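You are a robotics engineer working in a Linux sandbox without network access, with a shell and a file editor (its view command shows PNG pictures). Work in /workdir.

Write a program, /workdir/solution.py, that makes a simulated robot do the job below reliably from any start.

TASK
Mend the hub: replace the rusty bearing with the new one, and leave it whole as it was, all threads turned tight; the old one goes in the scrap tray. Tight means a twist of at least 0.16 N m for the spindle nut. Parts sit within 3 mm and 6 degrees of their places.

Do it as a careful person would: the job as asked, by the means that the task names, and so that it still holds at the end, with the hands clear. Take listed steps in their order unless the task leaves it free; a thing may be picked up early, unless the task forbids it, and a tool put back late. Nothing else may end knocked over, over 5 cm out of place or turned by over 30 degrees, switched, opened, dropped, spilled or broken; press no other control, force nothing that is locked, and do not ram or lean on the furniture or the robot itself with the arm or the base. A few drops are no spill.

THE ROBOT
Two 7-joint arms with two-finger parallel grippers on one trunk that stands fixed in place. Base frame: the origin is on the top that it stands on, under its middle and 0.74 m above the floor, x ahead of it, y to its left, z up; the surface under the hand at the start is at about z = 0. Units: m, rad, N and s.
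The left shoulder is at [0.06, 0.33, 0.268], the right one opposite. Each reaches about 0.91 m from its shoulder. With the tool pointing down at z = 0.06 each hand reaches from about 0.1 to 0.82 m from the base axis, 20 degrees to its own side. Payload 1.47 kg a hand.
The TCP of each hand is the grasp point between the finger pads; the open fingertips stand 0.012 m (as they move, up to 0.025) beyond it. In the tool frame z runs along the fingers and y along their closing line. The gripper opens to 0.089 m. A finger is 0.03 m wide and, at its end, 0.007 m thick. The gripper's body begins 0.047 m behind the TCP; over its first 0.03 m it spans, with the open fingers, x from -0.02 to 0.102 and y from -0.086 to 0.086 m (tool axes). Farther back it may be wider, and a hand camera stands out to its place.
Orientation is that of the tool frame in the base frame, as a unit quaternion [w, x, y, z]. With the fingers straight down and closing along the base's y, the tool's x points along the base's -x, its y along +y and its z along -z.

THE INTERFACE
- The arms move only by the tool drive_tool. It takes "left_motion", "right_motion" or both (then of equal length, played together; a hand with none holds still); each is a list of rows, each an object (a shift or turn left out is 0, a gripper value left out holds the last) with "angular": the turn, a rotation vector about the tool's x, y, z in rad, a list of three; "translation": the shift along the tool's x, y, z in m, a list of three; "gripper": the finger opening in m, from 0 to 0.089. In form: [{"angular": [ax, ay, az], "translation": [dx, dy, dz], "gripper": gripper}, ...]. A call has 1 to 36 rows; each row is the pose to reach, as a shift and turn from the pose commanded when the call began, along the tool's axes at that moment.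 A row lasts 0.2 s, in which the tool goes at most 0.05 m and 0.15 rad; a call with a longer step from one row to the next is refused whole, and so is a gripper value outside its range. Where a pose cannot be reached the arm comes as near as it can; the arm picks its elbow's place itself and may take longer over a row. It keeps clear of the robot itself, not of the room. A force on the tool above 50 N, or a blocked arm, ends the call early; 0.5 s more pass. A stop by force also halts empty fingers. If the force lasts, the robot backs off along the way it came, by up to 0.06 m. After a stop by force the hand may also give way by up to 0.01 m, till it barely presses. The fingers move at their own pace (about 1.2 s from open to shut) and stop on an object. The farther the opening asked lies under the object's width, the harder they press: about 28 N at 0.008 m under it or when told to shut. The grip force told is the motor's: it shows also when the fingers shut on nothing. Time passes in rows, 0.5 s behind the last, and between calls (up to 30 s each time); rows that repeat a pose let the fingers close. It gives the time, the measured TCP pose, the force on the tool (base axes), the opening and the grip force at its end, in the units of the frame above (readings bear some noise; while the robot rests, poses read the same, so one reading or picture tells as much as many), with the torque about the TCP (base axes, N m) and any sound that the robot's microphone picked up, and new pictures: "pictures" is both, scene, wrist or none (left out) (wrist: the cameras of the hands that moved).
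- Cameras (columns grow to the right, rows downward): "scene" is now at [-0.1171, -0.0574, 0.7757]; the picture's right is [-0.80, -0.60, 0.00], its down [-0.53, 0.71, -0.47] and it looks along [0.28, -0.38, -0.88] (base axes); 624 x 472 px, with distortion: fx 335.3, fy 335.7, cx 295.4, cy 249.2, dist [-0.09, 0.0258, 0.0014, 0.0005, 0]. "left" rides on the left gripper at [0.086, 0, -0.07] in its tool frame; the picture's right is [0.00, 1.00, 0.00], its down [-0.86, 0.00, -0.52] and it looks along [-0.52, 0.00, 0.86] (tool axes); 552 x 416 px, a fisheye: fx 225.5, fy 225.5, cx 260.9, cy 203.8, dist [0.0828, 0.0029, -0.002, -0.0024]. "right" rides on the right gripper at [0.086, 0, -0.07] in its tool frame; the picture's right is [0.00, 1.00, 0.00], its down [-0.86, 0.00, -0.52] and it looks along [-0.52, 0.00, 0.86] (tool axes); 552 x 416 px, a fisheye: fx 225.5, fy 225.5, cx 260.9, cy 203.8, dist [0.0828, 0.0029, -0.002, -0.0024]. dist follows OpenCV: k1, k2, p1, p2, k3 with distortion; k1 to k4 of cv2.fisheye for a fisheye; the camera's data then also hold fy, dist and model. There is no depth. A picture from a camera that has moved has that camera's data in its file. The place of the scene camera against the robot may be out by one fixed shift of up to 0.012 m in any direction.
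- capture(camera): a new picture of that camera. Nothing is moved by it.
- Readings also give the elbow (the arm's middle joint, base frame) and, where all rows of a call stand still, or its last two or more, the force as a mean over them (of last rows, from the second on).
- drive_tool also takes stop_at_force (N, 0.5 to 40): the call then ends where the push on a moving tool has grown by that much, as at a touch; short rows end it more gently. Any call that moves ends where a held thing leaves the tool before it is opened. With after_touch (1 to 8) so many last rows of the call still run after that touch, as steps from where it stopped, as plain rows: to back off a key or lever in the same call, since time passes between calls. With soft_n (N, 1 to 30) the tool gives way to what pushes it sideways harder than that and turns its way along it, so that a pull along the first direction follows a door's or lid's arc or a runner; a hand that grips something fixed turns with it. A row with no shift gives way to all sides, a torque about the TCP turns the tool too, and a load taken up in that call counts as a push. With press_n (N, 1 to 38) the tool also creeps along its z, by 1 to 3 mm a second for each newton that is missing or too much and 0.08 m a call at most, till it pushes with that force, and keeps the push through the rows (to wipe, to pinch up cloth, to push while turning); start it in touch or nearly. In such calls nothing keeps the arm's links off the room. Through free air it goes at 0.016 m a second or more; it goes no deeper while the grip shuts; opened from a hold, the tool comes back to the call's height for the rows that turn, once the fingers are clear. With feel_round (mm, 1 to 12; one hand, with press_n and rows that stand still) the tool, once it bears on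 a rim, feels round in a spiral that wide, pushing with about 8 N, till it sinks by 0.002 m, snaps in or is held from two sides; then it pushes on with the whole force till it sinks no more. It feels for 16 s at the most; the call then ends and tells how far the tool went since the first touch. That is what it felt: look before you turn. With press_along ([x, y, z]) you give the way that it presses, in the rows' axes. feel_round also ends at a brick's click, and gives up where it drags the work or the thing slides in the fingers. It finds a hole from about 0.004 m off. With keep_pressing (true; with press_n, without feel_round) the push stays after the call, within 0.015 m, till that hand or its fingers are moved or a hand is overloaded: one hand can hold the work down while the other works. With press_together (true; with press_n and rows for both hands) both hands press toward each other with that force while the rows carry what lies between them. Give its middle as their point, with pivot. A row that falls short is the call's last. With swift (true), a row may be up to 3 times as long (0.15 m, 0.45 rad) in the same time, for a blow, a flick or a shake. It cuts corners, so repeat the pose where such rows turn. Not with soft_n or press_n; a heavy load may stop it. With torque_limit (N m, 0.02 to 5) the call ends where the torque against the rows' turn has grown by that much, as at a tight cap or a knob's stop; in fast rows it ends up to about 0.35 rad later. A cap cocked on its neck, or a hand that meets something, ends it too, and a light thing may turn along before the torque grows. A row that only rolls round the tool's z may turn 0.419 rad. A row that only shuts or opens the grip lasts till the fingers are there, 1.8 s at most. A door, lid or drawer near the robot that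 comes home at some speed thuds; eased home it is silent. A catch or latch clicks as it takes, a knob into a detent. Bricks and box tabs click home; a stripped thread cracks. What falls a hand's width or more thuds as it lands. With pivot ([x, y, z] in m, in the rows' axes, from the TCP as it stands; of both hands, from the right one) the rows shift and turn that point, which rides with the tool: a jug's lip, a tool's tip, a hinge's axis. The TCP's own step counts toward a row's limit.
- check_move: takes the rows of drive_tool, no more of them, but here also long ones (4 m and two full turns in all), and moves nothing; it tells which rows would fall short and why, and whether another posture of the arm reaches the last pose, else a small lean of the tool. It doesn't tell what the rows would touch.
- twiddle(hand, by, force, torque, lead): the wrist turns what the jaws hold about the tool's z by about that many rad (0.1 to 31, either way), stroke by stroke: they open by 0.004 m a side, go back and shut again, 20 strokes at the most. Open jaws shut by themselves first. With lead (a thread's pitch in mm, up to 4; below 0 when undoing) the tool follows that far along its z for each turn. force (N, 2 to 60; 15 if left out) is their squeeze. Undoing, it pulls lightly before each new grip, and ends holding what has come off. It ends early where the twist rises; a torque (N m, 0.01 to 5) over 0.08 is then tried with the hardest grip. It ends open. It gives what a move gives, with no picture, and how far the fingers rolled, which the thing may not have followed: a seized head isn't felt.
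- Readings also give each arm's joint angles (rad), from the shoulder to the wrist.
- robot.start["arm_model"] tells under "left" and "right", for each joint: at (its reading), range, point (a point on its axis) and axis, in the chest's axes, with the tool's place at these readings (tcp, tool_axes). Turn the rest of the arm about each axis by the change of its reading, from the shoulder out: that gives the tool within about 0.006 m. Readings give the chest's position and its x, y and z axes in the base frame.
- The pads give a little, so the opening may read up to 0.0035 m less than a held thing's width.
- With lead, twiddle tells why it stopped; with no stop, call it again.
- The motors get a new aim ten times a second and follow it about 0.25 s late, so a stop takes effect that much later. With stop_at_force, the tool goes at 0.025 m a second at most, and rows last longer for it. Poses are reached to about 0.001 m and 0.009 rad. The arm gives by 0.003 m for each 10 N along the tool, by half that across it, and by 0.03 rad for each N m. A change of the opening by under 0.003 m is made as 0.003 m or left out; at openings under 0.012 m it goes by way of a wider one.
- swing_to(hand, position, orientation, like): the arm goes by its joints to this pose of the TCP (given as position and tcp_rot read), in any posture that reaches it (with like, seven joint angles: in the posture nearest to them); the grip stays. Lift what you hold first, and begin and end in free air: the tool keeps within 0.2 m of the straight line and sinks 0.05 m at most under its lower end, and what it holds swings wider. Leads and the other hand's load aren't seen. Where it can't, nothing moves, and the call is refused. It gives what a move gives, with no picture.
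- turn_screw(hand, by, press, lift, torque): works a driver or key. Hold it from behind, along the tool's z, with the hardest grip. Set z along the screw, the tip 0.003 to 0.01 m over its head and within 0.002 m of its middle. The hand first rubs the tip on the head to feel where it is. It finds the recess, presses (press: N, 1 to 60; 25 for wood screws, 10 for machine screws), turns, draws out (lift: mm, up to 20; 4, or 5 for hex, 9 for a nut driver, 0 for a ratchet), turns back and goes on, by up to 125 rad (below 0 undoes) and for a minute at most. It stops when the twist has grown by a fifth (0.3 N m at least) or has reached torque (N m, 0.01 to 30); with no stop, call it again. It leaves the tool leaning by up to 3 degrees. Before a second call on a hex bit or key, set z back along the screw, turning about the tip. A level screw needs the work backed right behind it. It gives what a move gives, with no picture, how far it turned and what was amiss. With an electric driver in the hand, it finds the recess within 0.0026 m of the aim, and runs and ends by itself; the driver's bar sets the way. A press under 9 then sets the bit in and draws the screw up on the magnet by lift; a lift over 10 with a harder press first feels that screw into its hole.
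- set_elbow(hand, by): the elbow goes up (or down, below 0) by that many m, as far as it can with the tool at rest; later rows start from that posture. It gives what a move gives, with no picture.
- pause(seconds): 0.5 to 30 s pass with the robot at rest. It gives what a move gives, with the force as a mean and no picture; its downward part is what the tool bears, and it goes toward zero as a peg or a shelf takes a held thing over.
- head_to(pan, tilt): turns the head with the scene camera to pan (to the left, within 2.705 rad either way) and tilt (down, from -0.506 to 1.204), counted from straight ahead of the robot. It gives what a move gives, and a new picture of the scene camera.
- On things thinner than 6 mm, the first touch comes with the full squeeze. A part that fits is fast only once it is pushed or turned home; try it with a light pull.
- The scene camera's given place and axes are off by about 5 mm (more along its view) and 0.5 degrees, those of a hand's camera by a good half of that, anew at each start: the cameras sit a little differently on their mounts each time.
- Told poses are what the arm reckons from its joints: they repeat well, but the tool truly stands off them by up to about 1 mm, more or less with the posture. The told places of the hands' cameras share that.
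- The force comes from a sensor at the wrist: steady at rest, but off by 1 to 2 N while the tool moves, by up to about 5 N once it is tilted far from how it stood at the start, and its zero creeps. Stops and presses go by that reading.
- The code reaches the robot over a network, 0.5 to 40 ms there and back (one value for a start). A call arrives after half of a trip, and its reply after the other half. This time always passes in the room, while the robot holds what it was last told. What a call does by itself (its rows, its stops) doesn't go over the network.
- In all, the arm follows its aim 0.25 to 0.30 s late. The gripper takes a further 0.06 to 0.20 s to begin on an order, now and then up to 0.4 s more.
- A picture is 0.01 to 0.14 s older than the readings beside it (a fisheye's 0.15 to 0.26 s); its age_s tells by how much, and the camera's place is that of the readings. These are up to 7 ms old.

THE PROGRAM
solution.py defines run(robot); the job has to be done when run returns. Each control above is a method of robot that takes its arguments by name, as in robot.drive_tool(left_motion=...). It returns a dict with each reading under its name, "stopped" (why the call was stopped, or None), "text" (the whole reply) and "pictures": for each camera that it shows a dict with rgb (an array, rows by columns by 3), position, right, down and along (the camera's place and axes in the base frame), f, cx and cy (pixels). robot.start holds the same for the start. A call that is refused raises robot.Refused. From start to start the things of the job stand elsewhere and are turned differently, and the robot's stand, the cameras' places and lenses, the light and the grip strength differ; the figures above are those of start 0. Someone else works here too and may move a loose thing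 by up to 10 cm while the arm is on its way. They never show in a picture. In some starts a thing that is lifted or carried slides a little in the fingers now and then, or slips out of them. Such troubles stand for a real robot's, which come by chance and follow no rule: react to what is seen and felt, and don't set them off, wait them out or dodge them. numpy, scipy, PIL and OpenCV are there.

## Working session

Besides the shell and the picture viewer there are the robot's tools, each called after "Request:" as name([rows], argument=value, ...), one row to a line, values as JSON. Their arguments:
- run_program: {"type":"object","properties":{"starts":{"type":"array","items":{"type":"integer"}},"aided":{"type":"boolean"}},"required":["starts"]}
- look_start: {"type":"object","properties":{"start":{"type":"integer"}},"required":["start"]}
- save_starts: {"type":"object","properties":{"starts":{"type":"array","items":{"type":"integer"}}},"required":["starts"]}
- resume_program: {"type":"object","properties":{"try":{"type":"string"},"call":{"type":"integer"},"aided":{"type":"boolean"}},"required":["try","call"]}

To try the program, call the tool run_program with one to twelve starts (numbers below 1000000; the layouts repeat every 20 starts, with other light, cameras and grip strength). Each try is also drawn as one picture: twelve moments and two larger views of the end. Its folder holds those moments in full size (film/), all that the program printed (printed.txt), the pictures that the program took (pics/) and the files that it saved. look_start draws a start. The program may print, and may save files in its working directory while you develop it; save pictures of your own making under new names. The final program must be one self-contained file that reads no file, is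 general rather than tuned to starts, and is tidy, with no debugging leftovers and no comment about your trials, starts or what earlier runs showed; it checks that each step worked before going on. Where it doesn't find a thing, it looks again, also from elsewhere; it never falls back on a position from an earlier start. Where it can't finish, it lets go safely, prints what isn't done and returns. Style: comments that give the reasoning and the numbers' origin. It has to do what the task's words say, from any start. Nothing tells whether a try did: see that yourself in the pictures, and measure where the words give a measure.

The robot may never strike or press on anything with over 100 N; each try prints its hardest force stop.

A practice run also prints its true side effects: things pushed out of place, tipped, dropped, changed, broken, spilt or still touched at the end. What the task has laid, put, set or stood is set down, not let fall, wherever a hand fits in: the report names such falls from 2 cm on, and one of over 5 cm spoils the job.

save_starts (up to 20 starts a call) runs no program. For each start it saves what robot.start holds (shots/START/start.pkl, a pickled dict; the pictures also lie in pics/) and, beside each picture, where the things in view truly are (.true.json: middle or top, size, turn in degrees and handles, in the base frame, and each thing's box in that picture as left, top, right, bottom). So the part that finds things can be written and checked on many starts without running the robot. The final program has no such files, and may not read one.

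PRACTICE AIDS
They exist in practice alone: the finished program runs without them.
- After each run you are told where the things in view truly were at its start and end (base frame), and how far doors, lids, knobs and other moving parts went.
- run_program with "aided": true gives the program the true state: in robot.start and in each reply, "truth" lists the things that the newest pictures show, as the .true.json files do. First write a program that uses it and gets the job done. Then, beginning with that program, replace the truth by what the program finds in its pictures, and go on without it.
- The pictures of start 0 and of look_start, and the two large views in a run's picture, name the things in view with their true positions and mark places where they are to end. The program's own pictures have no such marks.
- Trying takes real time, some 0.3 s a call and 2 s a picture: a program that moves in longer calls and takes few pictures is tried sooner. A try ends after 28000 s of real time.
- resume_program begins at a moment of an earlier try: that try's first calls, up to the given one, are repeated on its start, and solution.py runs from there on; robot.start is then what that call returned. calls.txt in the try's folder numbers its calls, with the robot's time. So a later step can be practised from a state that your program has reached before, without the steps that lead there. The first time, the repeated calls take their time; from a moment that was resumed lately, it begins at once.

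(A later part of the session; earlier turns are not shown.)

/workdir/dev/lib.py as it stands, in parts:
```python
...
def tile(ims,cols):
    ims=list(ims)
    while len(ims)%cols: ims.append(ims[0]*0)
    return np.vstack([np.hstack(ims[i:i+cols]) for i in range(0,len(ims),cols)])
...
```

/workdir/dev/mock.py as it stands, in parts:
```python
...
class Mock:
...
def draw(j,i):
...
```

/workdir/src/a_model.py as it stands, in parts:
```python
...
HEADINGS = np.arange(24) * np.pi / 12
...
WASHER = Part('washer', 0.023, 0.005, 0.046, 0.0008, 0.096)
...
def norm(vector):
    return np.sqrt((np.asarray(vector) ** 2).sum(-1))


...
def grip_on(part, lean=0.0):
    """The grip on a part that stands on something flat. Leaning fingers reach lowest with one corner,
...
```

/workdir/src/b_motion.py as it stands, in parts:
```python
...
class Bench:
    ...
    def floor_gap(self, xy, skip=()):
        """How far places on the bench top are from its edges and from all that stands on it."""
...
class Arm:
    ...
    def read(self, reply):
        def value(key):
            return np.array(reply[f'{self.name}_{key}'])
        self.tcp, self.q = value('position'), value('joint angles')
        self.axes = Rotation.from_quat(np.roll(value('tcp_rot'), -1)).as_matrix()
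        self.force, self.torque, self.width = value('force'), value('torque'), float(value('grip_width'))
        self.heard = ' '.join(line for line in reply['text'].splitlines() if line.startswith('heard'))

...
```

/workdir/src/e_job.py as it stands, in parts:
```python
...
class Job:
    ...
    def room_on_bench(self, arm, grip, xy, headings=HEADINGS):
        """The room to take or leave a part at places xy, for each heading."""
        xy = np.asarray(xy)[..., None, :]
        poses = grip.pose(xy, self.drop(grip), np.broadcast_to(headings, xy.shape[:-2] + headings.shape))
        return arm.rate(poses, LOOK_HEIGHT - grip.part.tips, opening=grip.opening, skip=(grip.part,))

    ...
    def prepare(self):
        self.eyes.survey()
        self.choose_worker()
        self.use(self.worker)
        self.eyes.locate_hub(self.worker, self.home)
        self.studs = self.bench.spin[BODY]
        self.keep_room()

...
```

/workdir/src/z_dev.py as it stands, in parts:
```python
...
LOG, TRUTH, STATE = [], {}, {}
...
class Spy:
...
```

```bash
cd /workdir; cat src/c_vision.py src/d_eyes.py
```

```text
# ---------------------------------------------------------------------------------------------
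# Pictures
# ---------------------------------------------------------------------------------------------

GREEN, YELLOW, RED, BLUE = range(4)


def ramp(value, zero, one):
    return np.clip((value - zero) / (one - zero), 0, 1)


class View:
    """A picture and the camera that took it."""

    def __init__(self, picture, robot_spheres):
        self.rgb = np.asarray(picture['rgb'], np.float32)
        self.position = np.array(picture['position'])
        self.axes = Rotation.from_matrix(np.array([picture[k] for k in ('right', 'down', 'along')]).T).as_matrix()
        self.focal = np.array([picture['f'], picture.get('fy', picture['f'])])
        self.centre = np.array([picture['cx'], picture['cy']])
        self.dist, self.fisheye = np.array(picture['dist']), picture.get('model') == 'fisheye'
        self.clear = self.unhidden(robot_spheres)
        self.hues = self.classify()

    def pixels(self, points):
        """Where points show, and whether the lens takes them in."""
        x, y, z = np.moveaxis((points - self.position) @ self.axes, -1, 0)
        k, off = self.dist, np.hypot(x, y) + 1e-9
        angle = np.arctan2(off, z)
        if self.fisheye:
            scale = angle * np.polyval([*k[::-1], 1], angle ** 2) / off
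            u, v = x * scale, y * scale
        else:
            a, b = x / np.maximum(z, 1e-3), y / np.maximum(z, 1e-3)
            square = np.minimum(a * a + b * b, 4)
            scale = np.polyval([k[4], k[1], k[0], 1], square)
            u = a * scale + 2 * k[2] * a * b + k[3] * (square + 2 * a * a)
            v = b * scale + 2 * k[3] * a * b + k[2] * (square + 2 * b * b)
        return np.stack([u, v], -1) * self.focal + self.centre, angle < (1.05 if self.fisheye else 0.95)

    def unhidden(self, spheres):
        """An image that is 1 where the robot does not hide the room."""
        height, width = self.rgb.shape[:2]
        grid = np.stack(np.meshgrid(np.arange(1.5, width, 4), np.arange(1.5, height, 4)), -1)
        matrix = np.array([[self.focal[0], 0, self.centre[0]], [0, self.focal[1], self.centre[1]], [0, 0, 1]])
        undistort = cv2.fisheye.undistortPoints if self.fisheye else cv2.undistortPoints
        rays = np.c_[undistort(grid.reshape(-1, 1, 2), matrix, self.dist)[:, 0], np.ones(grid.size // 2)]
        rays = (rays / norm(rays)[:, None]) @ self.axes.T
        toward, radii = spheres[:, :3] - self.position, spheres[:, 3]
        apart = norm(toward) > radii + 0.025    # all but the camera's own housing
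        reach = np.sqrt(norm(toward[apart]) ** 2 - radii[apart] ** 2)
        clear = (rays @ toward[apart].T < reach).all(1).reshape(grid.shape[:2])
        clear = cv2.erode(clear.astype(np.float32), np.ones((3, 3)))
        return cv2.resize(clear, (width, height))

    def classify(self):
        """How much each pixel looks like the green bench, yellow, red, and blue, each from 0 to 1.
        Logs of colour ratios are free of shadows. The bench itself shows the camera's colour cast."""
        red, green, blue = np.moveaxis(np.log(cv2.GaussianBlur(self.rgb, (0, 0), 0.8) + 4), -1, 0)
        # White, wood and the usual casts lie along 'warm'; the bench lies 0.23 off that line.
        greenness = 0.85 * (green - red) + 0.5 * (green - blue)
        warm = 0.5 * (red - green) + 0.85 * (green - blue)
        top = (greenness > 0.13) & (np.abs(warm - 0.07) < 0.3) & (self.clear > 0.99) & (green > 3.2)
        greenness -= np.median(greenness[top]) if top.sum() > 2000 else 0.23
        warm -= np.median(warm[top]) if top.sum() > 2000 else 0.07
        return np.dstack([ramp(greenness, -0.15, -0.09) * ramp(np.abs(warm), 0.2, 0.12),
                          ramp(warm, 0.3, 0.6) * ramp(greenness, -0.15, 0.0),
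                          ramp(greenness, -0.35, -0.55),
                          ramp(warm, -0.25, -0.45)]).astype(np.float32)

    def sample(self, image, points):
        """An image's values where points show, and whether they do."""
        uv, inside = self.pixels(points)
        shape, uv = uv.shape[:-1], uv.reshape(-1, 2).astype(np.float32)
        uv = np.r_[uv, np.zeros((-len(uv) % 1024, 2), np.float32)].reshape(-1, 1024, 2)    # remap wants short rows
        values, clear = (cv2.remap(source, uv, None, cv2.INTER_LINEAR) for source in (image, self.clear))
        count = inside.size
        values = values.reshape(-1, *image.shape[2:])[:count].reshape(shape + image.shape[2:])
        return values, inside & (clear.ravel()[:count].reshape(shape) > 0.99)


class TopView:
    """Several pictures merged into maps of level planes, in which things are looked for by templates."""

    def __init__(self, views, low, high, cell=0.005):
        self.views, self.cell, self.maps = views, cell, {}
        self.xy = np.stack(np.meshgrid(*(np.arange(a, b, cell) for a, b in zip(low, high)), indexing='ij'), -1)

    def level(self, z):
        """The mean hues at a height over the pictures that show each place, and whether any does."""
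        if z not in self.maps:
            points = np.dstack([self.xy, np.full(self.xy.shape[:2], z)])
            hues, shown = zip(*(view.sample(view.hues, points) for view in self.views))
            count = np.sum(shown, 0)
            total = np.sum([h * s[..., None] for h, s in zip(hues, shown)], 0)
            self.maps[z] = total / np.maximum(count, 1)[..., None], count > 0
        return self.maps[z]

    def response(self, template, turn=0.0):
        """A template is a list of (hue, weight, points). Places that no picture shows speak against it."""
        total = np.zeros(self.xy.shape[:2], np.float32)
        for hue, weight, points in template:
            for z in np.unique(points[:, 2]):
                hues, shown = self.level(z)
                cells = np.rint(turned(points[points[:, 2] == z, :2], turn) / self.cell).astype(int)
                pad, (rows, columns) = np.abs(cells).max(), total.shape
                image = np.pad(np.where(shown, hues[..., hue], 0.35 if hue == GREEN else 0), pad).astype(np.float32)
                for i, j in cells + pad:
                    total += weight / len(points) * image[i:i + rows, j:j + columns]
        return total

    def find(self, template, turns, allowed):
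        """The best place and turn for a template, and its score. allowed(xy, turn) rules places out."""
        best = -np.inf, None
        for turn in turns:
            score = np.where(allowed(self.xy, turn), self.response(template, turn), -9)
            cell = np.unravel_index(score.argmax(), score.shape)
            if score[cell] > best[0]:
                best = score[cell], np.r_[self.xy[cell], turn]
        return best[1], best[0]


def square(half, z, count=5):
    side = np.c_[np.full(count, half), np.linspace(-half, half, count + 1)[1:]]
    return np.concatenate([np.c_[turned(side, k * np.pi / 2), np.full(count, z)] for k in range(4)])


def sheet_points(along, share):
    """Points in the plane of the leaflet's sheet, by their place along it and share of its height."""
    along, share = (a.ravel() for a in np.meshgrid(along, share))
    return np.c_[share * LEAFLET_LEAN, along, np.maximum(share, 0) * LEAFLET_TOP]


# Each thing hides the bench within its outline and leaves it to be seen just outside.
LEAFLET_TEMPLATE = (
    (GREEN, -0.6, sheet_points(np.linspace(-0.2, 0.2, 11), [0.04])),
    (GREEN, 0.6, sheet_points(np.linspace(-0.2, 0.2, 11), [-0.08])),
    (GREEN, -0.8, sheet_points([-0.2, 0, 0.2], [0.04, 0.3, 0.6, 0.95])),
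    (GREEN, 0.5, sheet_points([-0.222, 0.222], [0.04, 0.3, 0.6])),
)
TRAY_TEMPLATE = ((YELLOW, 1.0, np.r_[square(0.058, 0.025), square(0.03, 0.025, 2)]), (YELLOW, -0.7, square(0.076, 0.025)))
PLATE_CORNERS = np.array([(*turned(np.array(xy), k * np.pi / 2), 0.010)
                          for k in range(4) for xy in ((0.055, 0.055), (0.055, 0.04), (0.04, 0.055))])
HUB_TEMPLATE = ((GREEN, -1.0, np.r_[ring(0.056, 0.03, 16), ring(0.02, 0.10, 6)]), (GREEN, 0.8, square(0.082, 0.02, 4)),
                (RED, 1.5, PLATE_CORNERS), (RED, -1.0, ring(0.056, 0.04, 16)), (YELLOW, -1.0, ring(0.04, 0.03, 8)))


def bench_outline(views):
    """The bench top as four outward normals and the distances of its edges along them."""
    top = TopView(views, (-1.0, -1.2), (1.4, 1.2))
    green = cv2.morphologyEx((top.level(0.0)[0][..., GREEN] > 0.6).astype(np.uint8), cv2.MORPH_OPEN, np.ones((5, 5)))
    # The arms cut the bench into pieces in the pictures; specks of green elsewhere are smaller.
    _, labels, stats, _ = cv2.connectedComponentsWithStats(green)
    xy = top.xy[(green > 0) & (stats[:, cv2.CC_STAT_AREA] > 150)[labels]]
    if len(xy) < 4000:
        raise Trouble('the bench is not to be seen')
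    normals = unit(np.radians(cv2.minAreaRect(xy.astype(np.float32))[2]) + np.arange(4) * np.pi / 2)
    return normals, (xy @ normals.T).max(0)


# ---------------------------------------------------------------------------------------------
# Finding things
# ---------------------------------------------------------------------------------------------

HUB_LOOK = 0.17     # of the TCP for a look at the hub: the fingertips stay 2 cm above the cap


class Eyes:
    def __init__(self, robot, arms, bench):
        self.robot, self.arms, self.bench = robot, arms, bench

    def view(self, picture):
        return View(picture, np.concatenate([TRUNK] + [arm.body() for arm in self.arms]))

    def look(self, arm):
        return self.view(self.robot.capture(camera=arm.name)['pictures'][arm.name])

    def sweep(self):
        return [self.view(self.robot.head_to(pan=pan, tilt=1.15)['pictures']['scene']) for pan in (-1.5, -0.75, 0, 0.75, 1.5)]

    def survey(self):
        bench = self.bench
        views = self.sweep()
        bench.normals, bench.edges = bench_outline(views)
        views += [self.view(picture) for picture in self.robot.start['pictures'].values()]
        corners = bench.normals * bench.edges[:, None]
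        corners += np.roll(corners, 1, 0)
        top = TopView(views, corners.min(0) - 0.05, corners.max(0) + 0.05)

        def stands(xy, turn):
            prop, *ends = turned(np.array([(LEAFLET_DEPTH / 2, 0), (0, LEAFLET_HALF), (0, -LEAFLET_HALF)]), turn)
            return np.minimum.reduce([bench.inside(xy + prop) - 0.06] + [bench.inside(xy + end) + 0.01 for end in ends]) > 0
        bench.leaflet, _ = top.find(LEAFLET_TEMPLATE, np.radians(np.arange(0, 360, 4)), stands)
        # The bench stands against a wall, which is behind the leaflet.
        bench.fence = bench.edges + np.where(bench.normals @ unit(bench.leaflet[2]) > 0.5, 0.0, 0.2)
        quarter = np.radians(np.arange(0, 90, 5))
        bench.tray, _ = top.find(TRAY_TEMPLATE, quarter, lambda xy, _: bench.inside(xy) > 0.04)
        hub, _ = top.find(HUB_TEMPLATE, quarter, lambda xy, _: bench.inside(xy) > 0.04)
        bench.hub, bench.plate = hub[:2], hub[2]
        tops = [TopView([view], corners.min(0), corners.max(0), 0.003) for view in views]
        template = ((GREEN, -1.0, ring(0.0195, 0.016, 16)), (GREEN, 1.0, ring(0.036, 0.01, 16)))
        score = np.where(bench.floor_gap(tops[0].xy) > 0, np.max([top.response(template) for top in tops], 0), -9)
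        bench.loose[NEW] = tops[0].xy[np.unravel_index(score.argmax(), score.shape)]

    def locate_hub(self, arm, home):
        bench = self.bench
        for turn in (0.0, 1.5, -1.5, 0.0):
            poses = np.array([[*bench.hub, HUB_LOOK, home + turn * share, 0] for share in (1, 0.75, 0.5, 0.25)])
            roomy = arm.rate(poses, 0.0) > 0.002
            if roomy.any():
                arm.travel(poses[[roomy.argmax()]], opening=0.089)
                self.fit_hub(arm, self.look(arm))

    def locate(self, arm, part):
        self.fit_part(arm, part, self.look(arm))

    def locate_tray(self, arm):
        self.fit_tray(arm, self.look(arm))

    def check_top(self, arm, part):
        self.fit_top(arm, part, self.look(arm))

    def check_grip(self, arm):
        self.fit_grip(arm, self.look(arm))
```

```bash
cd /workdir; cat src/z_dev.py build.sh; cat dev/mock.py dev/mockall.sh dev/p2.py dev/log.py dev/resume.py dev/lib.py; ls runs; ls shots | head -30
```

```text
# ================= development only =================
import pickle, time, traceback
NAMES = {CAP: 'grease cap', RETAINER: 'blue nut retainer', NUT: 'spindle nut', WASHER: 'thick spindle washer', OUTER: 'small outer bearing',
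         BODY: 'alloy hub body', SPACER: 'copper spacer sleeve', RUSTY: 'rusty bearing', NEW: 'new bearing'}
LOG, TRUTH, STATE = [], {}, {}


def note_truth(reply):
    t = reply.get('truth') or []
    if isinstance(t, dict):
        t = t.get('things', [])
    for thing in t:
        if 'centre' in thing:
            TRUTH[thing['name']] = dict(thing, at=len(LOG))
    return t


def plain(v):
    if isinstance(v, Part):
        return ('PART', v.name)
    if isinstance(v, Arm):
        return ('ARM', v.name)
    if isinstance(v, Grip):
        return ('GRIP', v.part.name, v.lean, tuple(map(float, v.foot)), v.opening)
        return {plain(k): plain(x) for k, x in v.items()}
    if isinstance(v, (list, tuple, set)):
        return type(v)(plain(x) for x in v)
    return v


def unplain(v, job):
    parts = {p.name: p for p in NAMES}
    if isinstance(v, tuple) and v and isinstance(v[0], str):
        if v[0] == 'PART':
            return parts[v[1]]
        if v[0] == 'ARM':
            return job.arms[v[1] == 'right']
        if v[0] == 'GRIP':
            return Grip(parts[v[1]], *v[2:])
        return {unplain(k, job): unplain(x, job) for k, x in v.items()}
    if isinstance(v, (list, tuple, set)):
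        return type(v)(unplain(x, job) for x in v)
    return v


def holders(job):
    return dict(job=job, bench=job.bench, left=job.arms[0], right=job.arms[1], eyes=job.eyes)


def snapshot(job):
    skip = ('robot', 'bench', 'arms', 'eyes', 'chain', 'other', 'sightings')
    return {n: {k: plain(v) for k, v in vars(o).items() if k not in skip} for n, o in holders(job).items()}


def restore(robot, state):
    job = STATE['job'] = Job(robot)
    for n, o in holders(job).items():
        for k, v in state.get(n, {}).items():
            setattr(o, k, unplain(v, job))
    return job


def show(arm, tag='', zero=None):
    f, t = (arm.force, arm.torque) if zero is None else (arm.force - zero[0], arm.torque - zero[1])
    print(tag, (arm.tcp * 1000).round(1), 'h%.1f l%.1f' % tuple(np.degrees(arm.pose[3:])), 'F', f.round(1), 'T', t.round(2), 'w%.1f' % (arm.width * 1000), arm.heard)


def tell(job, arm, *parts):
    job.eyes.look(arm)
    for p in parts:
        t = TRUTH.get(NAMES[p])
        print('   true', p.name, t and (t['centre'], t['foot_top_z'], t['yaw'], t['tilt'], 'stale' * (t['at'] != len(LOG))))


class Spy:
    def __init__(self, robot):
        self._r, self.start, self.Refused = robot, robot.start, robot.Refused
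        note_truth(robot.start)

    def __getattr__(self, name):
        f = getattr(self._r, name)

        def call(**kw):
            where = [fr.name for fr in traceback.extract_stack()[:-1]]
            where = where[where.index('attempt') + 1:] if 'attempt' in where else where[-4:]
            job = STATE.get('job')
            entry = dict(call=name, where=where, step=STATE.get('step'), cpu=time.process_time(),
                         kw={k: ((len(v), v[-1]) if k.endswith('motion') else v) for k, v in kw.items()})
            if job:
                entry['state'] = snapshot(job)      # as it is before this call
            LOG.append(entry)
            reply = f(**kw)
            entry['reply'] = {k: v for k, v in reply.items() if k != 'pictures'}
            entry['cams'] = {c: {k: v for k, v in p.items() if k != 'rgb'} for c, p in (reply.get('pictures') or {}).items()}
            if entry['cams']:
                note_truth(reply)
            return reply
        return call


def truth_of(part):
    t = TRUTH.get(NAMES[part])
    if t is None:
        raise Trouble(f'no truth for {part.name}')
    if t['at'] != len(LOG):
        print('stale truth', part.name, len(LOG) - t['at'])
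    return t


def fit_hub(self, arm, view):
    t = truth_of(BODY)
    self.bench.hub, self.bench.plate = np.array(t['centre'][:2]), np.radians(t['yaw'])
    self.bench.spin[BODY] = np.radians(t['yaw'])


def fit_part(self, arm, part, view):
    t = truth_of(part)
    if part in self.bench.loose and norm(self.bench.loose[part] - t['centre'][:2]) > 0.004:
        print('  off', part.name, ((t['centre'][:2] - self.bench.loose[part]) * 1000).round(), 'tilt', t['tilt'])
    self.bench.loose[part] = np.array(t['centre'][:2])
    self.bench.spin[part] = np.radians(t['yaw'] + 30 * (part is NUT))


def fit_tray(self, arm, view):
    t = TRUTH['scrap tray']
    self.bench.tray = np.r_[t['centre'][:2], np.radians(t['yaw'])]


def fit_top(self, arm, part, view):
    if part is NUT:
        self.bench.spin[NUT] = np.radians(truth_of(part)['yaw'] + 30)


def fit_grip(self, arm, view):
    part = arm.grip.part
    t = truth_of(part)
    foot = (np.array(t['centre']) - [0, 0, part.height / 2] - arm.tcp) @ arm.axes
    off = (foot - arm.grip.foot) @ arm.axes.T
    if norm(off) > 0.0016 or t['tilt'] > 1:
        print('  in hand', part.name, ((foot - arm.grip.foot) * 1000).round(1), 'tilt', t['tilt'])
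    if norm(off) > 0.002:
        arm.grip = replace(arm.grip, foot=(foot[0], 0.0, foot[2]))


if STUB:
    for f in (fit_hub, fit_part, fit_tray, fit_top, fit_grip):
        setattr(Eyes, f.__name__, f)

_attempt, _run = Job.attempt, run


def attempt(self, step, arguments):
    STATE['job'], STATE['step'] = self, ' '.join([getattr(step, '__name__', '')] + [a.name for a in arguments])
    return _attempt(self, step, arguments)


Job.attempt = attempt


def run(robot):
    try:
        if 'experiment' in globals():
            spy = Spy(robot)
            experiment(restore(spy, pickle.loads(SAVED)) if SAVED else Job(spy), spy)
        else:
            _run(Spy(robot))
    except Exception:
        print(traceback.format_exc()[-1500:])
    finally:
        last = [e for e in LOG if 'reply' in e]
        print('calls', len(LOG), 'clock', last and last[-1]['reply'].get('clock'), 'cpu %.0f' % time.process_time(), 'step', STATE.get('step'))
        if not STATE.get('mock'):
            pickle.dump(dict(start={k: v for k, v in robot.start.items() if k != 'pictures'}, log=LOG), open('log.pkl', 'wb'))
#!/bin/bash
# usage: build.sh final | stub | dev
cd /workdir
if [ "$1" = final ]; then cat src/[a-y]_*.py > solution.py
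else ( cat src/[a-y]_*.py; echo; echo "STUB = $([ "$1" = stub ] && echo True || echo False)"; cat src/z_dev.py ) > solution.py; fi
python3 -m py_compile solution.py && echo built $1
"""Kinematic stand-in for the robot, to try the planning offline. usage: mock.py layouts..."""
exec(open('/workdir/dev/lib.py').read())
STUB=True
exec(compile(open('/workdir/src/z_dev.py').read(),'dev','exec'),globals())
class Refused(Exception): pass
class Mock:
    Refused=Refused
    def __init__(s,i,shake=None):
        s.d=sweep(i); s.start=s.d['start']; s.T=T=true_things(i); s.b=b=true_bench(i); s.clock=0; s.heads=0
        b.plate=np.radians(T['alloy hub body']['yaw'])
        s.A=dict(zip(('left','right'),arms_of(s.start,b)))
        s.foot={p:np.r_[b.hub,p.seat] for p in b.fitted}; s.foot[NEW]=np.r_[b.loose[NEW],0]
        s.yaw={p:b.plate for p in s.foot}; s.nut=4.4*2*np.pi; s.held={}; s.F={n:np.zeros(3) for n in s.A}; s.Tq={n:np.zeros(3) for n in s.A}
        s.worst=(1,'')
    def reply(s,stopped=None,text=''):
        r=dict(stopped=stopped,text=text,clock=round(s.clock,1),pictures={})
        for n,a in s.A.items():
            r.update({n+'_position':a.tcp.tolist(),n+'_tcp_rot':np.roll(Rotation.from_matrix(a.axes).as_quat(),1).tolist(),n+'_force':s.F[n].tolist(),n+'_torque':s.Tq[n].tolist(),n+'_grip_width':a.width,n+'_joint angles':a.q.tolist()})
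        return r
    def truth(s):
        return [dict(name=NAMES[p],centre=(f+[0,0,p.height/2]).tolist(),yaw=np.degrees(s.yaw[p]),tilt=0) for p,f in s.foot.items()]+[s.T['scrap tray']]
    def head_to(s,pan,tilt):
        r=s.reply(); r['pictures']=s.d['sweep'][int(round(pan/0.75))+2]['pictures']; r['truth']=s.truth(); return r
    def capture(s,camera):
        r=s.reply(); r['pictures']={camera:s.start['pictures'][camera]}; r['truth']=s.truth(); return r
    def check(s,a,what):
        near=norm(a.tcp[:2]-s.b.hub)<0.05
        skip=('hub',)*bool(near)+tuple(p for p,xy in s.b.loose.items() if norm(xy-a.tcp[:2])<0.04)
        r=float(a.room(a.q,skip=skip,grip=a.grip))
        if r<s.worst[0]: s.worst=(r,f"{STATE.get('step')} {LOG[-1]['where']} {what}")
    def swing_to(s,hand,position,orientation,like):
        a=s.A[hand]
        for q in np.linspace(a.q,like,12): set_q(a,q); s.check(a,'swing')
        s.clock+=3; return s.reply()
    def support(s,p,xy):
        if norm(xy-s.b.hub)<0.006: return p.seat+(min(s.nut,4*2*np.pi)/2/np.pi*PITCH if p is NUT else 0)
        return TRAY_FLOOR if square_gap(xy,s.b.tray[:2],s.b.tray[2])<0.06 else 0
    def drive_tool(s,left_motion=None,right_motion=None,stop_at_force=None,torque_limit=None,**kw):
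        n='left' if left_motion else 'right'; a=s.A[n]; rows=left_motion or right_motion; o,R=a.aim; text=''; stopped=None
        assert len(rows)<=36
        pp,pR=o,R
        for row in rows:
            p,X=o+R@row['translation'],R@rotation(row['angular'])
            assert norm(p-pp)<0.0501 and norm(rotvec(pR.T@X))<0.1501,('long row',norm(p-pp),norm(rotvec(pR.T@X)))
            s.clock+=max(0.2,norm(p-pp)/0.025 if stop_at_force else 0); pp,pR=p,X; h0=a.pose[3]
            pose=np.array([*p,bearing_of(X[:,1])+np.pi/2,np.arcsin(-X[2,0])]); turn=wrap(pose[3]-h0)
            low=tip_reach(a.width)*np.cos(pose[4])+0.015*np.sin(pose[4]); high=9; s.Tq[n]=np.zeros(3); top=None
            if n in s.held:
                part,foot=s.held[n]; f=p+X@foot; on=norm(f[:2]-s.b.hub)<0.006
                if part is NUT and on and s.foot[NUT][2]<0.1105:
                    s.nut=min(s.nut+turn,4.4*2*np.pi); s.Tq[n][2]=max(0,-s.nut)*1.5
                    if s.nut<3.99*2*np.pi: high=s.support(part,f[:2])-(X@foot)[2]
                    if torque_limit and s.Tq[n][2]>torque_limit: stopped='the torque asked'
                low=max(low,s.support(part,f[:2])-(X@foot)[2])
            elif norm(p[:2]-s.b.hub)<0.006 and s.b.fitted and a.width<s.b.fitted[-1].width-0.005:
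                top=s.b.fitted[-1]; low=top.seat+top.height+tip_reach(a.width)
            z=np.clip(p[2],low,max(low,high)); s.F[n]=np.array([0,0,(z-p[2])/0.0005]); pose[2]=z
            if top and s.F[n][2]>20: text='heard: snap'
            q,miss=a.chain.solve(a.q,pose,6); set_q(a,q); a.aim=p,X
            if miss>0.002: text='out of reach'; a.aim=a.tcp,a.axes; break
            if n in s.held: s.foot[part]=a.tcp+a.axes@foot; s.yaw[part]+=turn
            if 'gripper' in row:
                g=row['gripper']; assert 0<=g<=0.089,g
                s.clock+=0.6*(len(rows)==1)
                if n in s.held and g>part.width:
                    del s.held[n]; f=s.foot[part]; sup=s.support(part,f[:2]); a.grip=None
                    if f[2]-sup>0.012: print('FALL',part.name,f[2]-sup)
                    f[2]=sup
                    if norm(f[:2]-s.b.hub)<0.006: s.b.fitted.append(part)
                    else: s.b.loose[part]=f[:2].copy()
                elif n not in s.held:
                    tip=a.tcp+a.axes[:,2]*0.02
                    for c in s.b.fitted[-1:]+list(s.b.loose):
                        f=s.foot[c]
                        if norm(f[:2]-tip[:2])<0.02 and f[2]-0.012<tip[2]<f[2]+c.height and g<c.width<a.width:
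                            s.held[n]=(c,(f-a.tcp)@a.axes); a.grip=Grip(c,pose[4],tuple(s.held[n][1]),0.07)
                            s.b.loose.pop(c) if c in s.b.loose else s.b.fitted.remove(c); break
                a.width=s.held[n][0].width-0.001 if n in s.held else g
            s.check(a,'drive')
            if stop_at_force and abs(s.F[n][2])>0.01: s.F[n]=np.sign(s.F[n])*stop_at_force; stopped='the force asked'
            if stopped: a.aim=a.tcp,a.axes; break
        s.clock+=0.5
        return s.reply(stopped,text)
MAPS=[]
def draw(j,i):
    b=j.bench; g=np.arange(0,1.5,0.004); xy=np.stack(np.meshgrid(1.0-g[:310],0.75-g,indexing='ij'),-1); px=lambda p:(int((0.75-p[1])/0.004),int((1.0-p[0])/0.004))
    im=np.zeros(xy.shape[:2]+(3,),'u1'); im[b.inside(xy)>0]=(60,90,60); im[(b.floor_gap(xy)<0)&(b.inside(xy)>0.012)]=(140,140,140)
    seen=set()
    for e in LOG:
        for k,v in e.get('state',{}).get('bench',{}).get('loose',{}).items():
            key=(k[1],*np.round(v,2))
            if key not in seen:
                seen.add(key); p=[p for p in NAMES if p.name==k[1]][0]; cv2.circle(im,px(v),int(p.radius/0.004),(0,255,255),1); cv2.putText(im,k[1].split()[-1][:2] if 'bear' not in k[1] else k[1][0].upper(),(px(v)[0]-6,px(v)[1]+4),0,0.35,(255,255,255),1)
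    for l in j.lanes: cv2.circle(im,px(l),1,(255,0,255),-1)
    cv2.putText(im,str(i),(3,14),0,0.5,(0,255,255),1); return im
if __name__=='__main__':
    for i in [int(a) for a in sys.argv[1:] if a.isdigit()]:
        LOG.clear(); TRUTH.clear(); STATE.clear(); STATE['mock']=True; t=time.time()
        m=Mock(i); print('---',i); run(m); j=STATE['job']
        print('  worker',j.worker and j.worker.name,'worst %.4f'%m.worst[0],m.worst[1],'swings',sum(e['call']=='swing_to' for e in LOG),'picks',sum('pick' in e['where'] and 'close' in e['where'] for e in LOG),'%.0fs'%(time.time()-t),flush=True)
        if 'map' in sys.argv: MAPS.append(draw(j,i))
    if 'map' in sys.argv: cv2.imwrite(f'/workdir/pics/map{i}.png',tile(MAPS,min(5,len(MAPS))))
export OMP_NUM_THREADS=1 OPENBLAS_NUM_THREADS=1; cd /workdir
(timeout 560 python3 dev/mock.py $(seq 0 9) $1 > /tmp/a.txt 2>&1 &  timeout 560 python3 dev/mock.py $(seq 10 19) $1 > /tmp/b.txt 2>&1; wait); cat /tmp/a.txt /tmp/b.txt | grep -v "^  off\|^The hub\|^Giving" | sed "s/'attempt', //; s/step finish//; s/'//g" | tr '\n' ' ' | sed 's/--- /\n/g' | cut -c1-260
exec(open('/workdir/dev/mock.py').read().split("if __name__")[0])
_sp=Arm.swing_plan
def sp(self,goals):
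    try: return _sp(self,goals)
    except Trouble:
        print('FROM',self.pose.round(2),self.q.round(2),self.grip and self.grip.part.name); self.room(self.q,grip=self.grip); print('  terms',(np.array(self.terms)*1000).round())
        for g in goals[:3]:
            self.room(np.linspace(self.q,g,12),grip=self.grip); t=np.array(self.terms)
            print(' goal',g.round(2),pose_of(*self.chain.tool_at(g)[:2]).round(2),(t.min(0)*1000).round(),t.argmin(0))
        raise
Arm.swing_plan=sp
for i in map(int,sys.argv[1:]):
    LOG.clear(); TRUTH.clear(); STATE.clear(); STATE['mock']=True; run(Mock(i))
"""usage: log.py run_dir from to [filter]"""
import pickle,sys,glob,numpy as np
from scipy.spatial.transform import Rotation
d=glob.glob(f'/workdir/runs/*{sys.argv[1]}')[-1]; D=pickle.load(open(d+'/log.pkl','rb')); L=D['log']
def f(v,k=1,n=1): return '['+' '.join(f'{x*k:.{n}f}' for x in v)+']'
if len(sys.argv)==2:
    last=None; out=[]
    for i,e in enumerate(L,1):
        if e['step']!=last: out.append(f"{i}:{e['step']}"); last=e['step']
    print(', '.join(out)); sys.exit()
a,b=int(sys.argv[2]),int(sys.argv[3]); flt=sys.argv[4] if len(sys.argv)>4 else ''
for i,e in enumerate(L,1):
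    if not a<=i<=b: continue
    w='>'.join(x for x in e['where'] if x not in('attempt','drive','line','line_to','call','strip','refit','look','jaws'))
    if flt and not any(x in w for x in flt.split(',')): continue
    r=e.get('reply')
    if r is None: print(i,w,'REFUSED',e['kw']); continue
    kw=e['kw']; h=kw.get('hand') or kw.get('camera') or ('left' if 'left_motion' in kw else 'right')
    if e['call']=='capture' or e['call']=='head_to': print(i,w,e['call']); continue
    R=Rotation.from_quat(np.roll(r[h+'_tcp_rot'],-1)).as_matrix()
    known=('clock','left_','right_','chest','head')
    t=[l for l in r['text'].split('\n') if not l.startswith(known) and 'joints allow' not in l and 'stops so far' not in l and not l.startswith('stopped in')]
    st=r['stopped'] or ''
    print(i,w[-34:],h[0],f(r[h+'_position'],1000),'h%.0f l%.0f'%(np.degrees(np.arctan2(R[1,1],R[0,1]))+90,np.degrees(np.arcsin(-R[2,0]))),'F',f(r[h+'_force']),'Tz %.2f'%r[h+'_torque'][2],'w%.1f'%(r[h+'_grip_width']*1000),'STOP' if 'asked' in st else st[:70],' '.join(t)[:int(sys.argv[5]) if len(sys.argv)>5 else 120], f(r[h+'_joint angles'],1,2) if len(sys.argv)>6 else '')
"""usage: resume.py run call experiment.py [stub]: builds solution.py to go on after that call"""
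import sys,glob,pickle,subprocess
RUN,call,exp=sys.argv[1],int(sys.argv[2]),sys.argv[3]
subprocess.run(['/workdir/build.sh',sys.argv[4] if len(sys.argv)>4 else 'stub'])
state=None
if call:
    L=pickle.load(open(glob.glob(f'/workdir/runs/*{RUN}')[-1]+'/log.pkl','rb'))['log']
    first=int(sys.argv[5]) if len(sys.argv)>5 else 0     # calls before that run began
    state=L[call-first].get('state')
    if state is None or 'job' not in state:
        exec(open('/workdir/dev/lib.py').read())
        i=int(RUN.split('start')[1]); b=true_bench(i%20); old=[e['state'] for e in L[:call] if 'state' in e][-1]
        P=lambda n:('PART',n); w=[n for n,a in old['arms'].items() if a['grip']][0]
        state=dict(bench=dict(normals=b.normals,edges=b.edges,fence=b.fence,leaflet=b.leaflet,hub=old['hub'],plate=old['plate'],tray=old['tray'],
            loose={P(k):v for k,v in old['loose'].items()},spin={P(k):v for k,v in old['spin'].items()},fitted=[P(k) for k in old['fitted']]),
            job=dict(worker=('ARM',w),active=('ARM',w),home=np.radians(75),sweep=2.094,studs=old['plate']))
        for n,a in old['arms'].items(): state[n]=dict(rests=a['q'][None],grip=a['grip'] and ('GRIP',*a['grip'],0.063))
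open('/workdir/solution.py','a').write(f'\nSAVED = {pickle.dumps(state) if state else None!r}\n'+open(exp).read())
import glob,pickle,json,sys
import numpy as np
src=''.join(open(f).read() for f in sorted(glob.glob('/workdir/src/[a-y]_*.py')))
exec(compile(src,'sol','exec'),globals())
def true_things(i):
    th={}
    for f in glob.glob(f'/workdir/shots/{i}/pics/*.true.json'):
        for t in json.load(open(f))['things']:
            if 'centre' in t: th[t['name']]=t
            elif t['name'] not in th: th[t['name']]=dict(t,centre=t['top'])
    return th
class StartOnly:
    def __init__(s,start): s.start=start
def sweep(i):
    return pickle.load(open(glob.glob(f'/workdir/runs/02[01]_start{i}/sweep.pkl')[0],'rb'))
def arms_of(start,bench=None):
    r=StartOnly(start); b=bench or Bench(); L,R=Arm(r,'left',b),Arm(r,'right',b); L.other,R.other=R,L; return L,R
def tile(ims,cols):
    ims=list(ims)
    while len(ims)%cols: ims.append(ims[0]*0)
    return np.vstack([np.hstack(ims[i:i+cols]) for i in range(0,len(ims),cols)])
def true_bench(i):
    T=true_things(i); b=Bench()
    b.normals,b.edges=pickle.load(open('/workdir/dev/tables.pkl','rb'))[i]
    l=T['trailer hub leaflet']; a=np.radians(l['yaw']+90); b.leaflet=np.r_[np.array(l['centre'][:2])-0.0965*unit(a),a]
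    b.fence=b.edges+np.where(b.normals@unit(a)>0.5,0,0.2)
    b.hub=np.array(T['grease cap']['centre'][:2]); b.tray=np.r_[T['scrap tray']['centre'][:2],np.radians(T['scrap tray']['yaw'])]
    b.loose={NEW:np.array(T['new bearing']['centre'][:2])}
    return b
def set_q(A,q):
    A.q=np.array(q); A.tcp,A.axes,_=A.chain.tool_at(A.q); A.aim=A.tcp,A.axes
def bar(r): return ''.join('#' if v>0.01 else '+' if v>0 else '.' for v in r)
002_start0
003_start0
004_start0
005_start0
006_start0
007_start0
008_start0
009_start0
010_start0
011_start0
012_start17
013_start0
014_start0
015_start0
016_start0
017_start0
018_start0
019_start0
020_start0
020_start1
020_start2
020_start3
020_start4
020_start5
020_start6
020_start7
020_start8
020_start9
021_start10
021_start11
021_start12
021_start13
021_start14
021_start15
021_start16
021_start17
021_start18
021_start19
022_start0
022_start17
022_start4
022_start7
023_start17
024_start17
025_start17
026_start17
027_start0
027_start4
0
1
10
11
12
13
14
15
16
17
18
19
2
3
4
5
6
7
8
9
```

```bash
cd /workdir; export OMP_NUM_THREADS=1; (timeout 500 python3 dev/p2.py 6 8 > /tmp/a.txt 2>&1 & timeout 500 python3 dev/p2.py 16 18 > /tmp/b.txt 2>&1; wait); cat /tmp/a.txt /tmp/b.txt | cut -c1-220 | awk '!seen[$0]++' | head -70
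```

```text
FROM [ 0.2  -0.16  0.14 -1.31  0.  ] [ 1.3   0.24  0.    2.   -0.    0.91 -0.01] washer
  terms [  5. 147.  51.  58.]
 goal [ 2.44  0.25 -0.    2.25  0.    0.64  1.13] [-0.3   0.03  0.06 -1.31 -0.  ] [  5.   4.  -2. -11.   2. -25. -50. -73. -75. -49. -14.  22.] [0 0 2 2 2 1 1 1 1 1 1 1]
 goal [2.44 0.25 0.   2.25 0.   0.64 0.87] [-0.3   0.03  0.06  4.71  0.  ] [  5.   4.  -3. -12.   4. -25. -50. -73. -75. -49. -14.  22.] [0 0 2 2 2 1 1 1 1 1 1 1]
 goal [ 2.44  0.25 -0.    2.25  0.    0.64  1.4 ] [-0.3   0.03  0.06 -1.05 -0.  ] [  5.   4.   0. -10.   1. -25. -50. -73. -75. -49. -14.  22.] [0 0 2 2 2 1 1 1 1 1 1 1]
Trying again: the left arm finds no clear way.
FROM [ 0.2  -0.17  0.17 -1.31  0.  ] [ 1.3   0.2   0.    1.96 -0.    0.98 -0.01] washer
  terms [ 29. 150.  52.  60.]
 goal [ 2.44  0.25 -0.    2.25  0.    0.64  1.13] [-0.3   0.03  0.06 -1.31 -0.  ] [ 29.  22.  -3. -12.   3. -23. -52. -69. -80. -51. -14.  22.] [0 0 2 2 2 1 1 1 1 1 1 1]
 goal [2.44 0.25 0.   2.25 0.   0.64 0.87] [-0.3   0.03  0.06  4.71  0.  ] [ 29.  21.  -5. -12.   2. -23. -52. -69. -80. -51. -14.  22.] [0 2 2 2 2 1 1 1 1 1 1 1]
 goal [ 2.44  0.25 -0.    2.25  0.    0.64  1.4 ] [-0.3   0.03  0.06 -1.05 -0.  ] [ 29.  22.  -1. -10.   2. -23. -52. -69. -80. -51. -14.  22.] [0 0 2 2 2 1 1 1 1 1 1 1]
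Giving up: the left arm finds no clear way. Not done: take off the washer; take off the outer bearing; take off the hub body; take off the spacer; put the rusty bearing in the tray; fit the new bearing; fit the spacer; f
calls 101 clock 201.8 cpu 28 step strip washer
FROM [ 0.2  -0.17  0.14 -0.52 -0.  ] [ 1.18  0.24  0.13  2.   -0.04  0.91  0.81] washer
  terms [  5. 152.  46.  58.]
 goal [ 2.44  0.25 -0.    2.26 -0.    0.64  1.92] [-0.3   0.03  0.06 -0.52 -0.  ] [  5.   8.  15.  21.  11. -23. -50. -73. -75. -49. -14.  22.] [0 0 2 2 1 1 1 1 1 1 1 1]
 goal [ 2.44  0.25 -0.    2.26 -0.    0.64  2.18] [-0.3   0.03  0.06 -0.26  0.  ] [  5.   9.  14.  20.  11. -23. -50. -73. -75. -49. -14.  22.] [0 0 2 2 1 1 1 1 1 1 1 1]
 goal [ 2.44  0.25 -0.    2.26 -0.    0.64  1.66] [-0.3   0.03  0.06 -0.79  0.  ] [  5.   8.  15.  17.  11. -23. -50. -73. -75. -49. -14.  22.] [0 0 2 2 1 1 1 1 1 1 1 1]
FROM [ 0.2  -0.17  0.17 -0.52 -0.  ] [ 1.18  0.2   0.13  1.96 -0.03  0.98  0.8 ] washer
  terms [ 29. 155.  47.  60.]
 goal [ 2.44  0.25 -0.    2.26 -0.    0.64  1.92] [-0.3   0.03  0.06 -0.52 -0.  ] [ 29.  23.  14.  20.  14. -21. -51. -69. -79. -51. -14.  22.] [0 0 2 2 1 1 1 1 1 1 1 1]
 goal [ 2.44  0.25 -0.    2.26 -0.    0.64  2.18] [-0.3   0.03  0.06 -0.26  0.  ] [ 29.  24.  13.  19.  14. -21. -51. -69. -79. -51. -14.  22.] [0 0 2 2 1 1 1 1 1 1 1 1]
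 goal [ 2.44  0.25 -0.    2.26 -0.    0.64  1.66] [-0.3   0.03  0.06 -0.79  0.  ] [ 29.  23.  14.  16.  14. -21. -51. -69. -79. -51. -14.  22.] [0 0 2 2 1 1 1 1 1 1 1 1]
calls 98 clock 197.9 cpu 52 step strip washer
FROM [ 0.2  -0.24  0.16 -0.26 -0.  ] [ 1.4   0.44 -0.08  1.66  0.04  1.04  1.05] outer bearing
  terms [  4. 133.  26.  67.]
 goal [ 2.44  0.04  0.    2.48 -0.    0.62  2.18] [-0.25  0.07  0.08 -0.26 -0.  ] [  4.  -4. -17.   0.   4. -32. -55. -58. -70. -45. -11.  22.] [0 2 2 2 1 1 1 1 1 1 1 1]
 goal [ 2.44  0.04  0.    2.48 -0.    0.62  1.92] [-0.25  0.07  0.08 -0.52  0.  ] [  4.  -4. -16.   2.   3. -32. -55. -58. -70. -45. -11.  22.] [0 2 2 2 1 1 1 1 1 1 1 1]
 goal [ 2.44  0.04 -0.    2.48 -0.    0.62  2.44] [-0.25  0.07  0.08  0.    0.  ] [  4.  -3. -17.  -1.   4. -32. -55. -58. -70. -45. -11.  22.] [0 2 2 2 1 1 1 1 1 1 1 1]
FROM [ 0.2  -0.24  0.17 -0.26 -0.  ] [ 1.4   0.43 -0.08  1.65  0.04  1.07  1.05] outer bearing
  terms [ 16. 134.  27.  66.]
 goal [ 2.44  0.04  0.    2.48 -0.    0.62  2.18] [-0.25  0.07  0.08 -0.26 -0.  ] [ 16.  -4. -17.  -1.   4. -31. -55. -56. -69. -44. -11.  22.] [0 2 2 2 1 1 1 1 1 1 1 1]
 goal [ 2.44  0.04  0.    2.48 -0.    0.62  1.92] [-0.25  0.07  0.08 -0.52  0.  ] [ 16.  -4. -17.   1.   4. -31. -55. -56. -69. -44. -11.  22.] [0 2 2 2 1 1 1 1 1 1 1 1]
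 goal [ 2.44  0.04 -0.    2.48 -0.    0.62  2.44] [-0.25  0.07  0.08  0.    0.  ] [ 16.  -3. -18.  -2.   4. -31. -55. -56. -69. -44. -11.  22.] [0 2 2 2 1 1 1 1 1 1 1 1]
Giving up: the left arm finds no clear way. Not done: take off the outer bearing; take off the hub body; take off the spacer; put the rusty bearing in the tray; fit the new bearing; fit the spacer; fit the hub body; fit 
calls 110 clock 214.3 cpu 33 step strip outer bearing
FROM [ 0.27 -0.24  0.14 -1.31  0.  ] [ 1.35  0.53 -0.16  1.57  0.09  1.05 -0.15] washer
  terms [  5. 134.  55.  61.]
 goal [ 2.42  0.3  -0.    2.17 -0.    0.67  1.11] [-0.3   0.01  0.06 -1.31 -0.  ] [  5.  14.  -8. -30. -42. -11. -47. -68. -59. -41. -14.  20.] [0 0 2 2 2 1 1 1 1 1 1 1]
 goal [ 2.42  0.3  -0.    2.17 -0.    0.67  0.85] [-0.3   0.01  0.06  4.71 -0.  ] [  5.  14.  -7. -33. -37. -11. -47. -68. -59. -41. -14.  20.] [0 0 2 2 2 1 1 1 1 1 1 1]
 goal [ 2.42  0.3  -0.    2.17 -0.    0.67  1.37] [-0.3   0.01  0.06 -1.05 -0.  ] [  5.  14.  -9. -26. -44. -11. -47. -68. -59. -41. -14.  20.] [0 0 2 2 2 1 1 1 1 1 1 1]
FROM [ 0.27 -0.24  0.17 -1.31 -0.  ] [ 1.35  0.5  -0.17  1.54  0.09  1.11 -0.14] washer
  terms [ 29. 138.  55.  59.]
 goal [ 2.42  0.3  -0.    2.17 -0.    0.67  1.11] [-0.3   0.01  0.06 -1.31 -0.  ] [ 29.  19.  -9. -29. -39. -16. -44. -66. -59. -42. -14.  20.] [0 2 2 2 2 2 1 1 1 1 1 1]
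 goal [ 2.42  0.3  -0.    2.17 -0.    0.67  0.85] [-0.3   0.01  0.06  4.71 -0.  ] [ 29.  19.  -8. -33. -35. -16. -44. -66. -59. -42. -14.  20.] [0 2 2 2 2 2 1 1 1 1 1 1]
 goal [ 2.42  0.3  -0.    2.17 -0.    0.67  1.37] [-0.3   0.01  0.06 -1.05 -0.  ] [ 29.  18. -10. -26. -41. -15. -44. -66. -59. -42. -14.  20.] [0 2 2 2 2 2 1 1 1 1 1 1]
calls 99 clock 186.6 cpu 58 step strip washer
```

View /workdir/pics/map9.png

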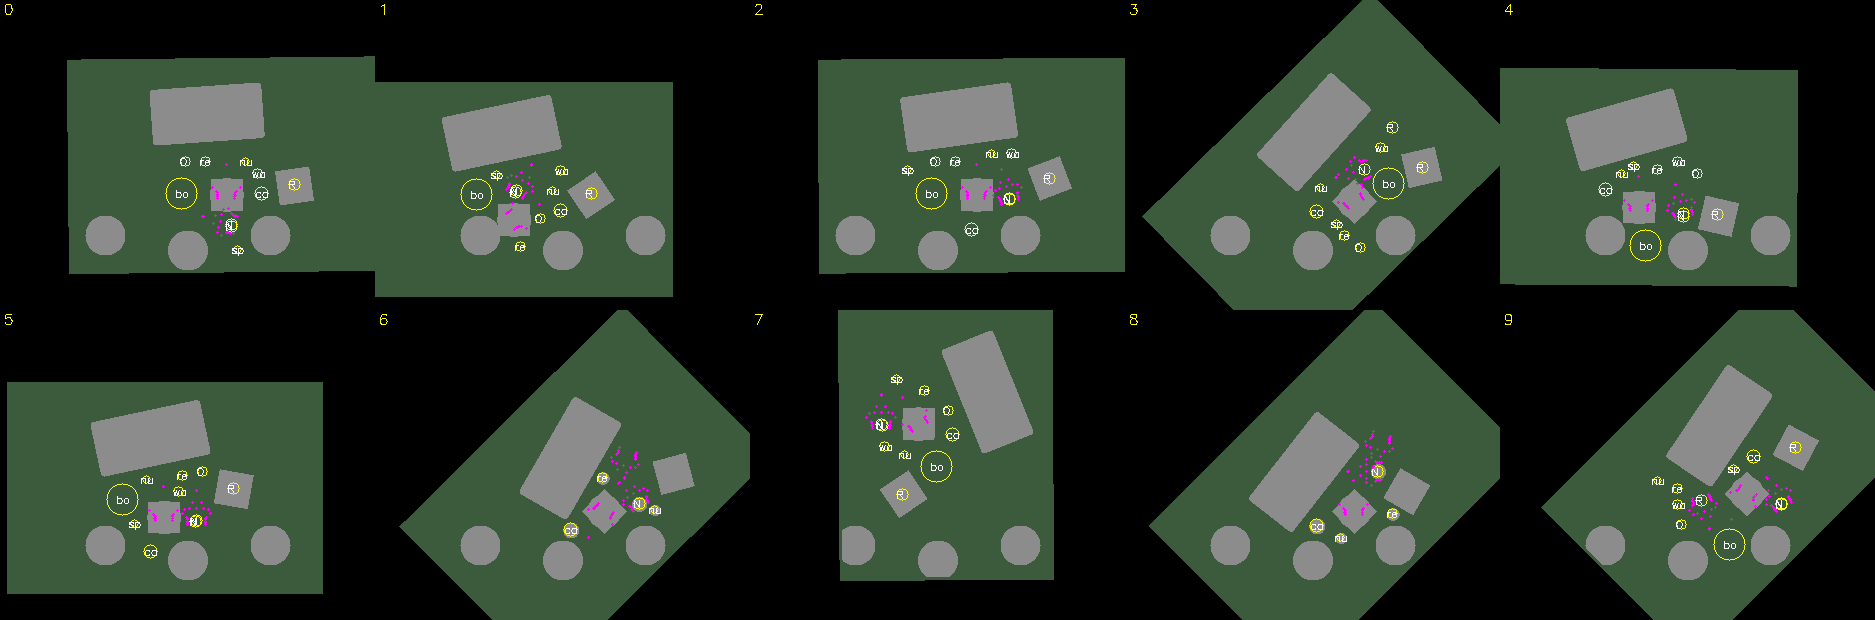

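View /workdir/pics/map19.png

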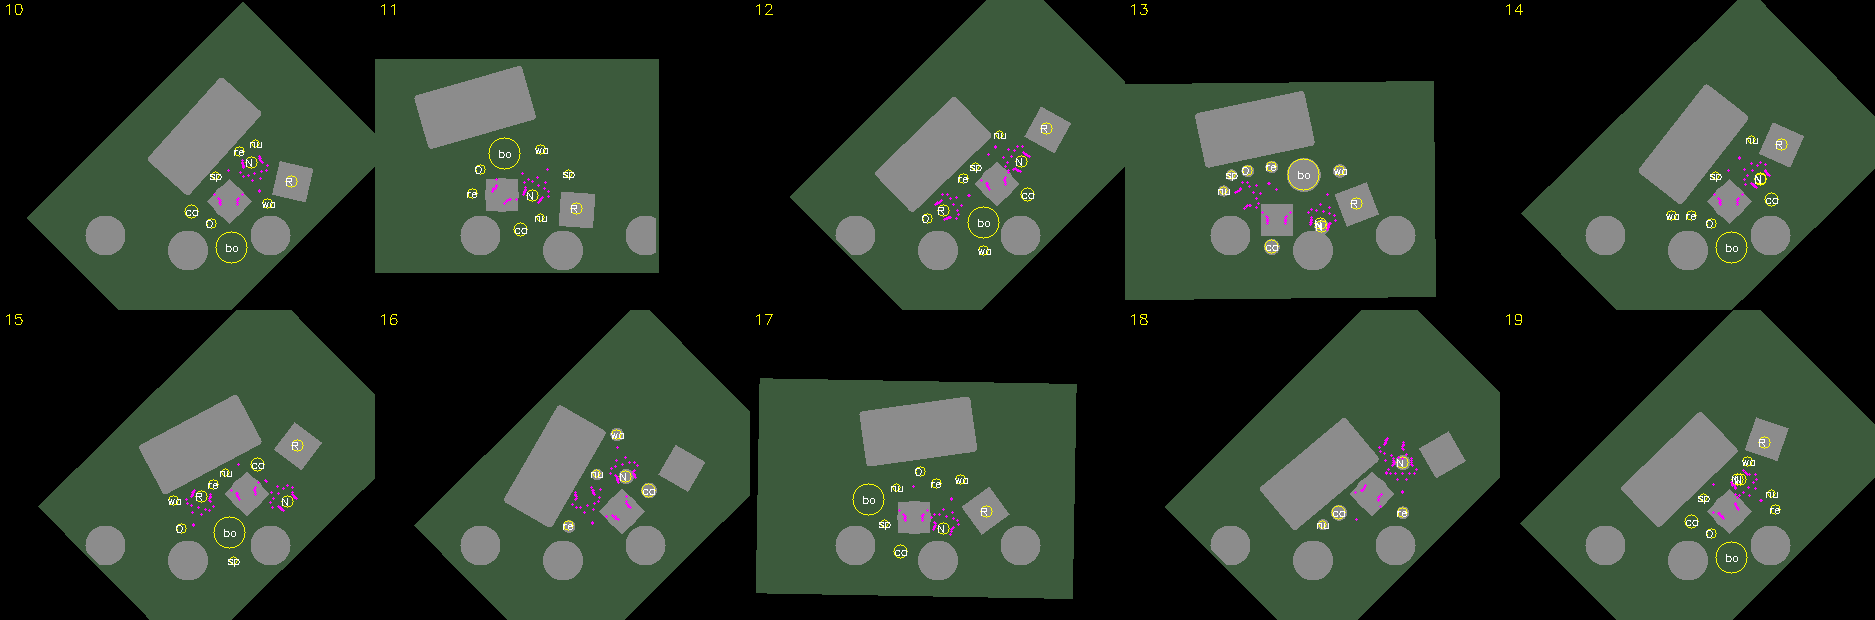

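```bash
cd /workdir; cat > dev/p5.py <<'EOF'
exec(open('/workdir/dev/mock.py').read().split("if __name__")[0])
ims=[]
for i in map(int,sys.argv[1:]):
    LOG.clear(); TRUTH.clear(); STATE.clear(); STATE['mock']=True
    spy=Spy(Mock(i)); j=STATE['job']=Job(spy); j.prepare(); b=j.bench
    im=draw(j,i); px=lambda p:(int((0.75-p[1])/0.004),int((1.0-p[0])/0.004))
    g=np.arange(-0.5,0.9,0.024); xy=np.stack(np.meshgrid(g,g-0.2),-1).reshape(-1,2); xy=xy[(b.floor_gap(xy)>0.03)&(norm(xy-j.worker.chain.base)<0.85)]
    for c in np.array_split(xy,len(xy)//30):
        r=np.sort(j.room_on_bench(j.worker,grip_on(WASHER),c,HEADINGS[::2]),-1)[:,-2]
        for p,v in zip(c,r):
            if v>0: cv2.circle(im,px(p),2,(0,255,0) if v>0.01 else (0,140,255),-1)
    for k,v in j.kept.items(): cv2.circle(im,px(v),int(k.radius/0.004),(255,255,255),1)
    ims.append(im)
cv2.imwrite('/workdir/pics/feas.png',tile(ims,len(ims)))
EOF
OMP_NUM_THREADS=1 timeout 550 python3 dev/p5.py 6 8 16 18 13
```

```text
(no output)
```

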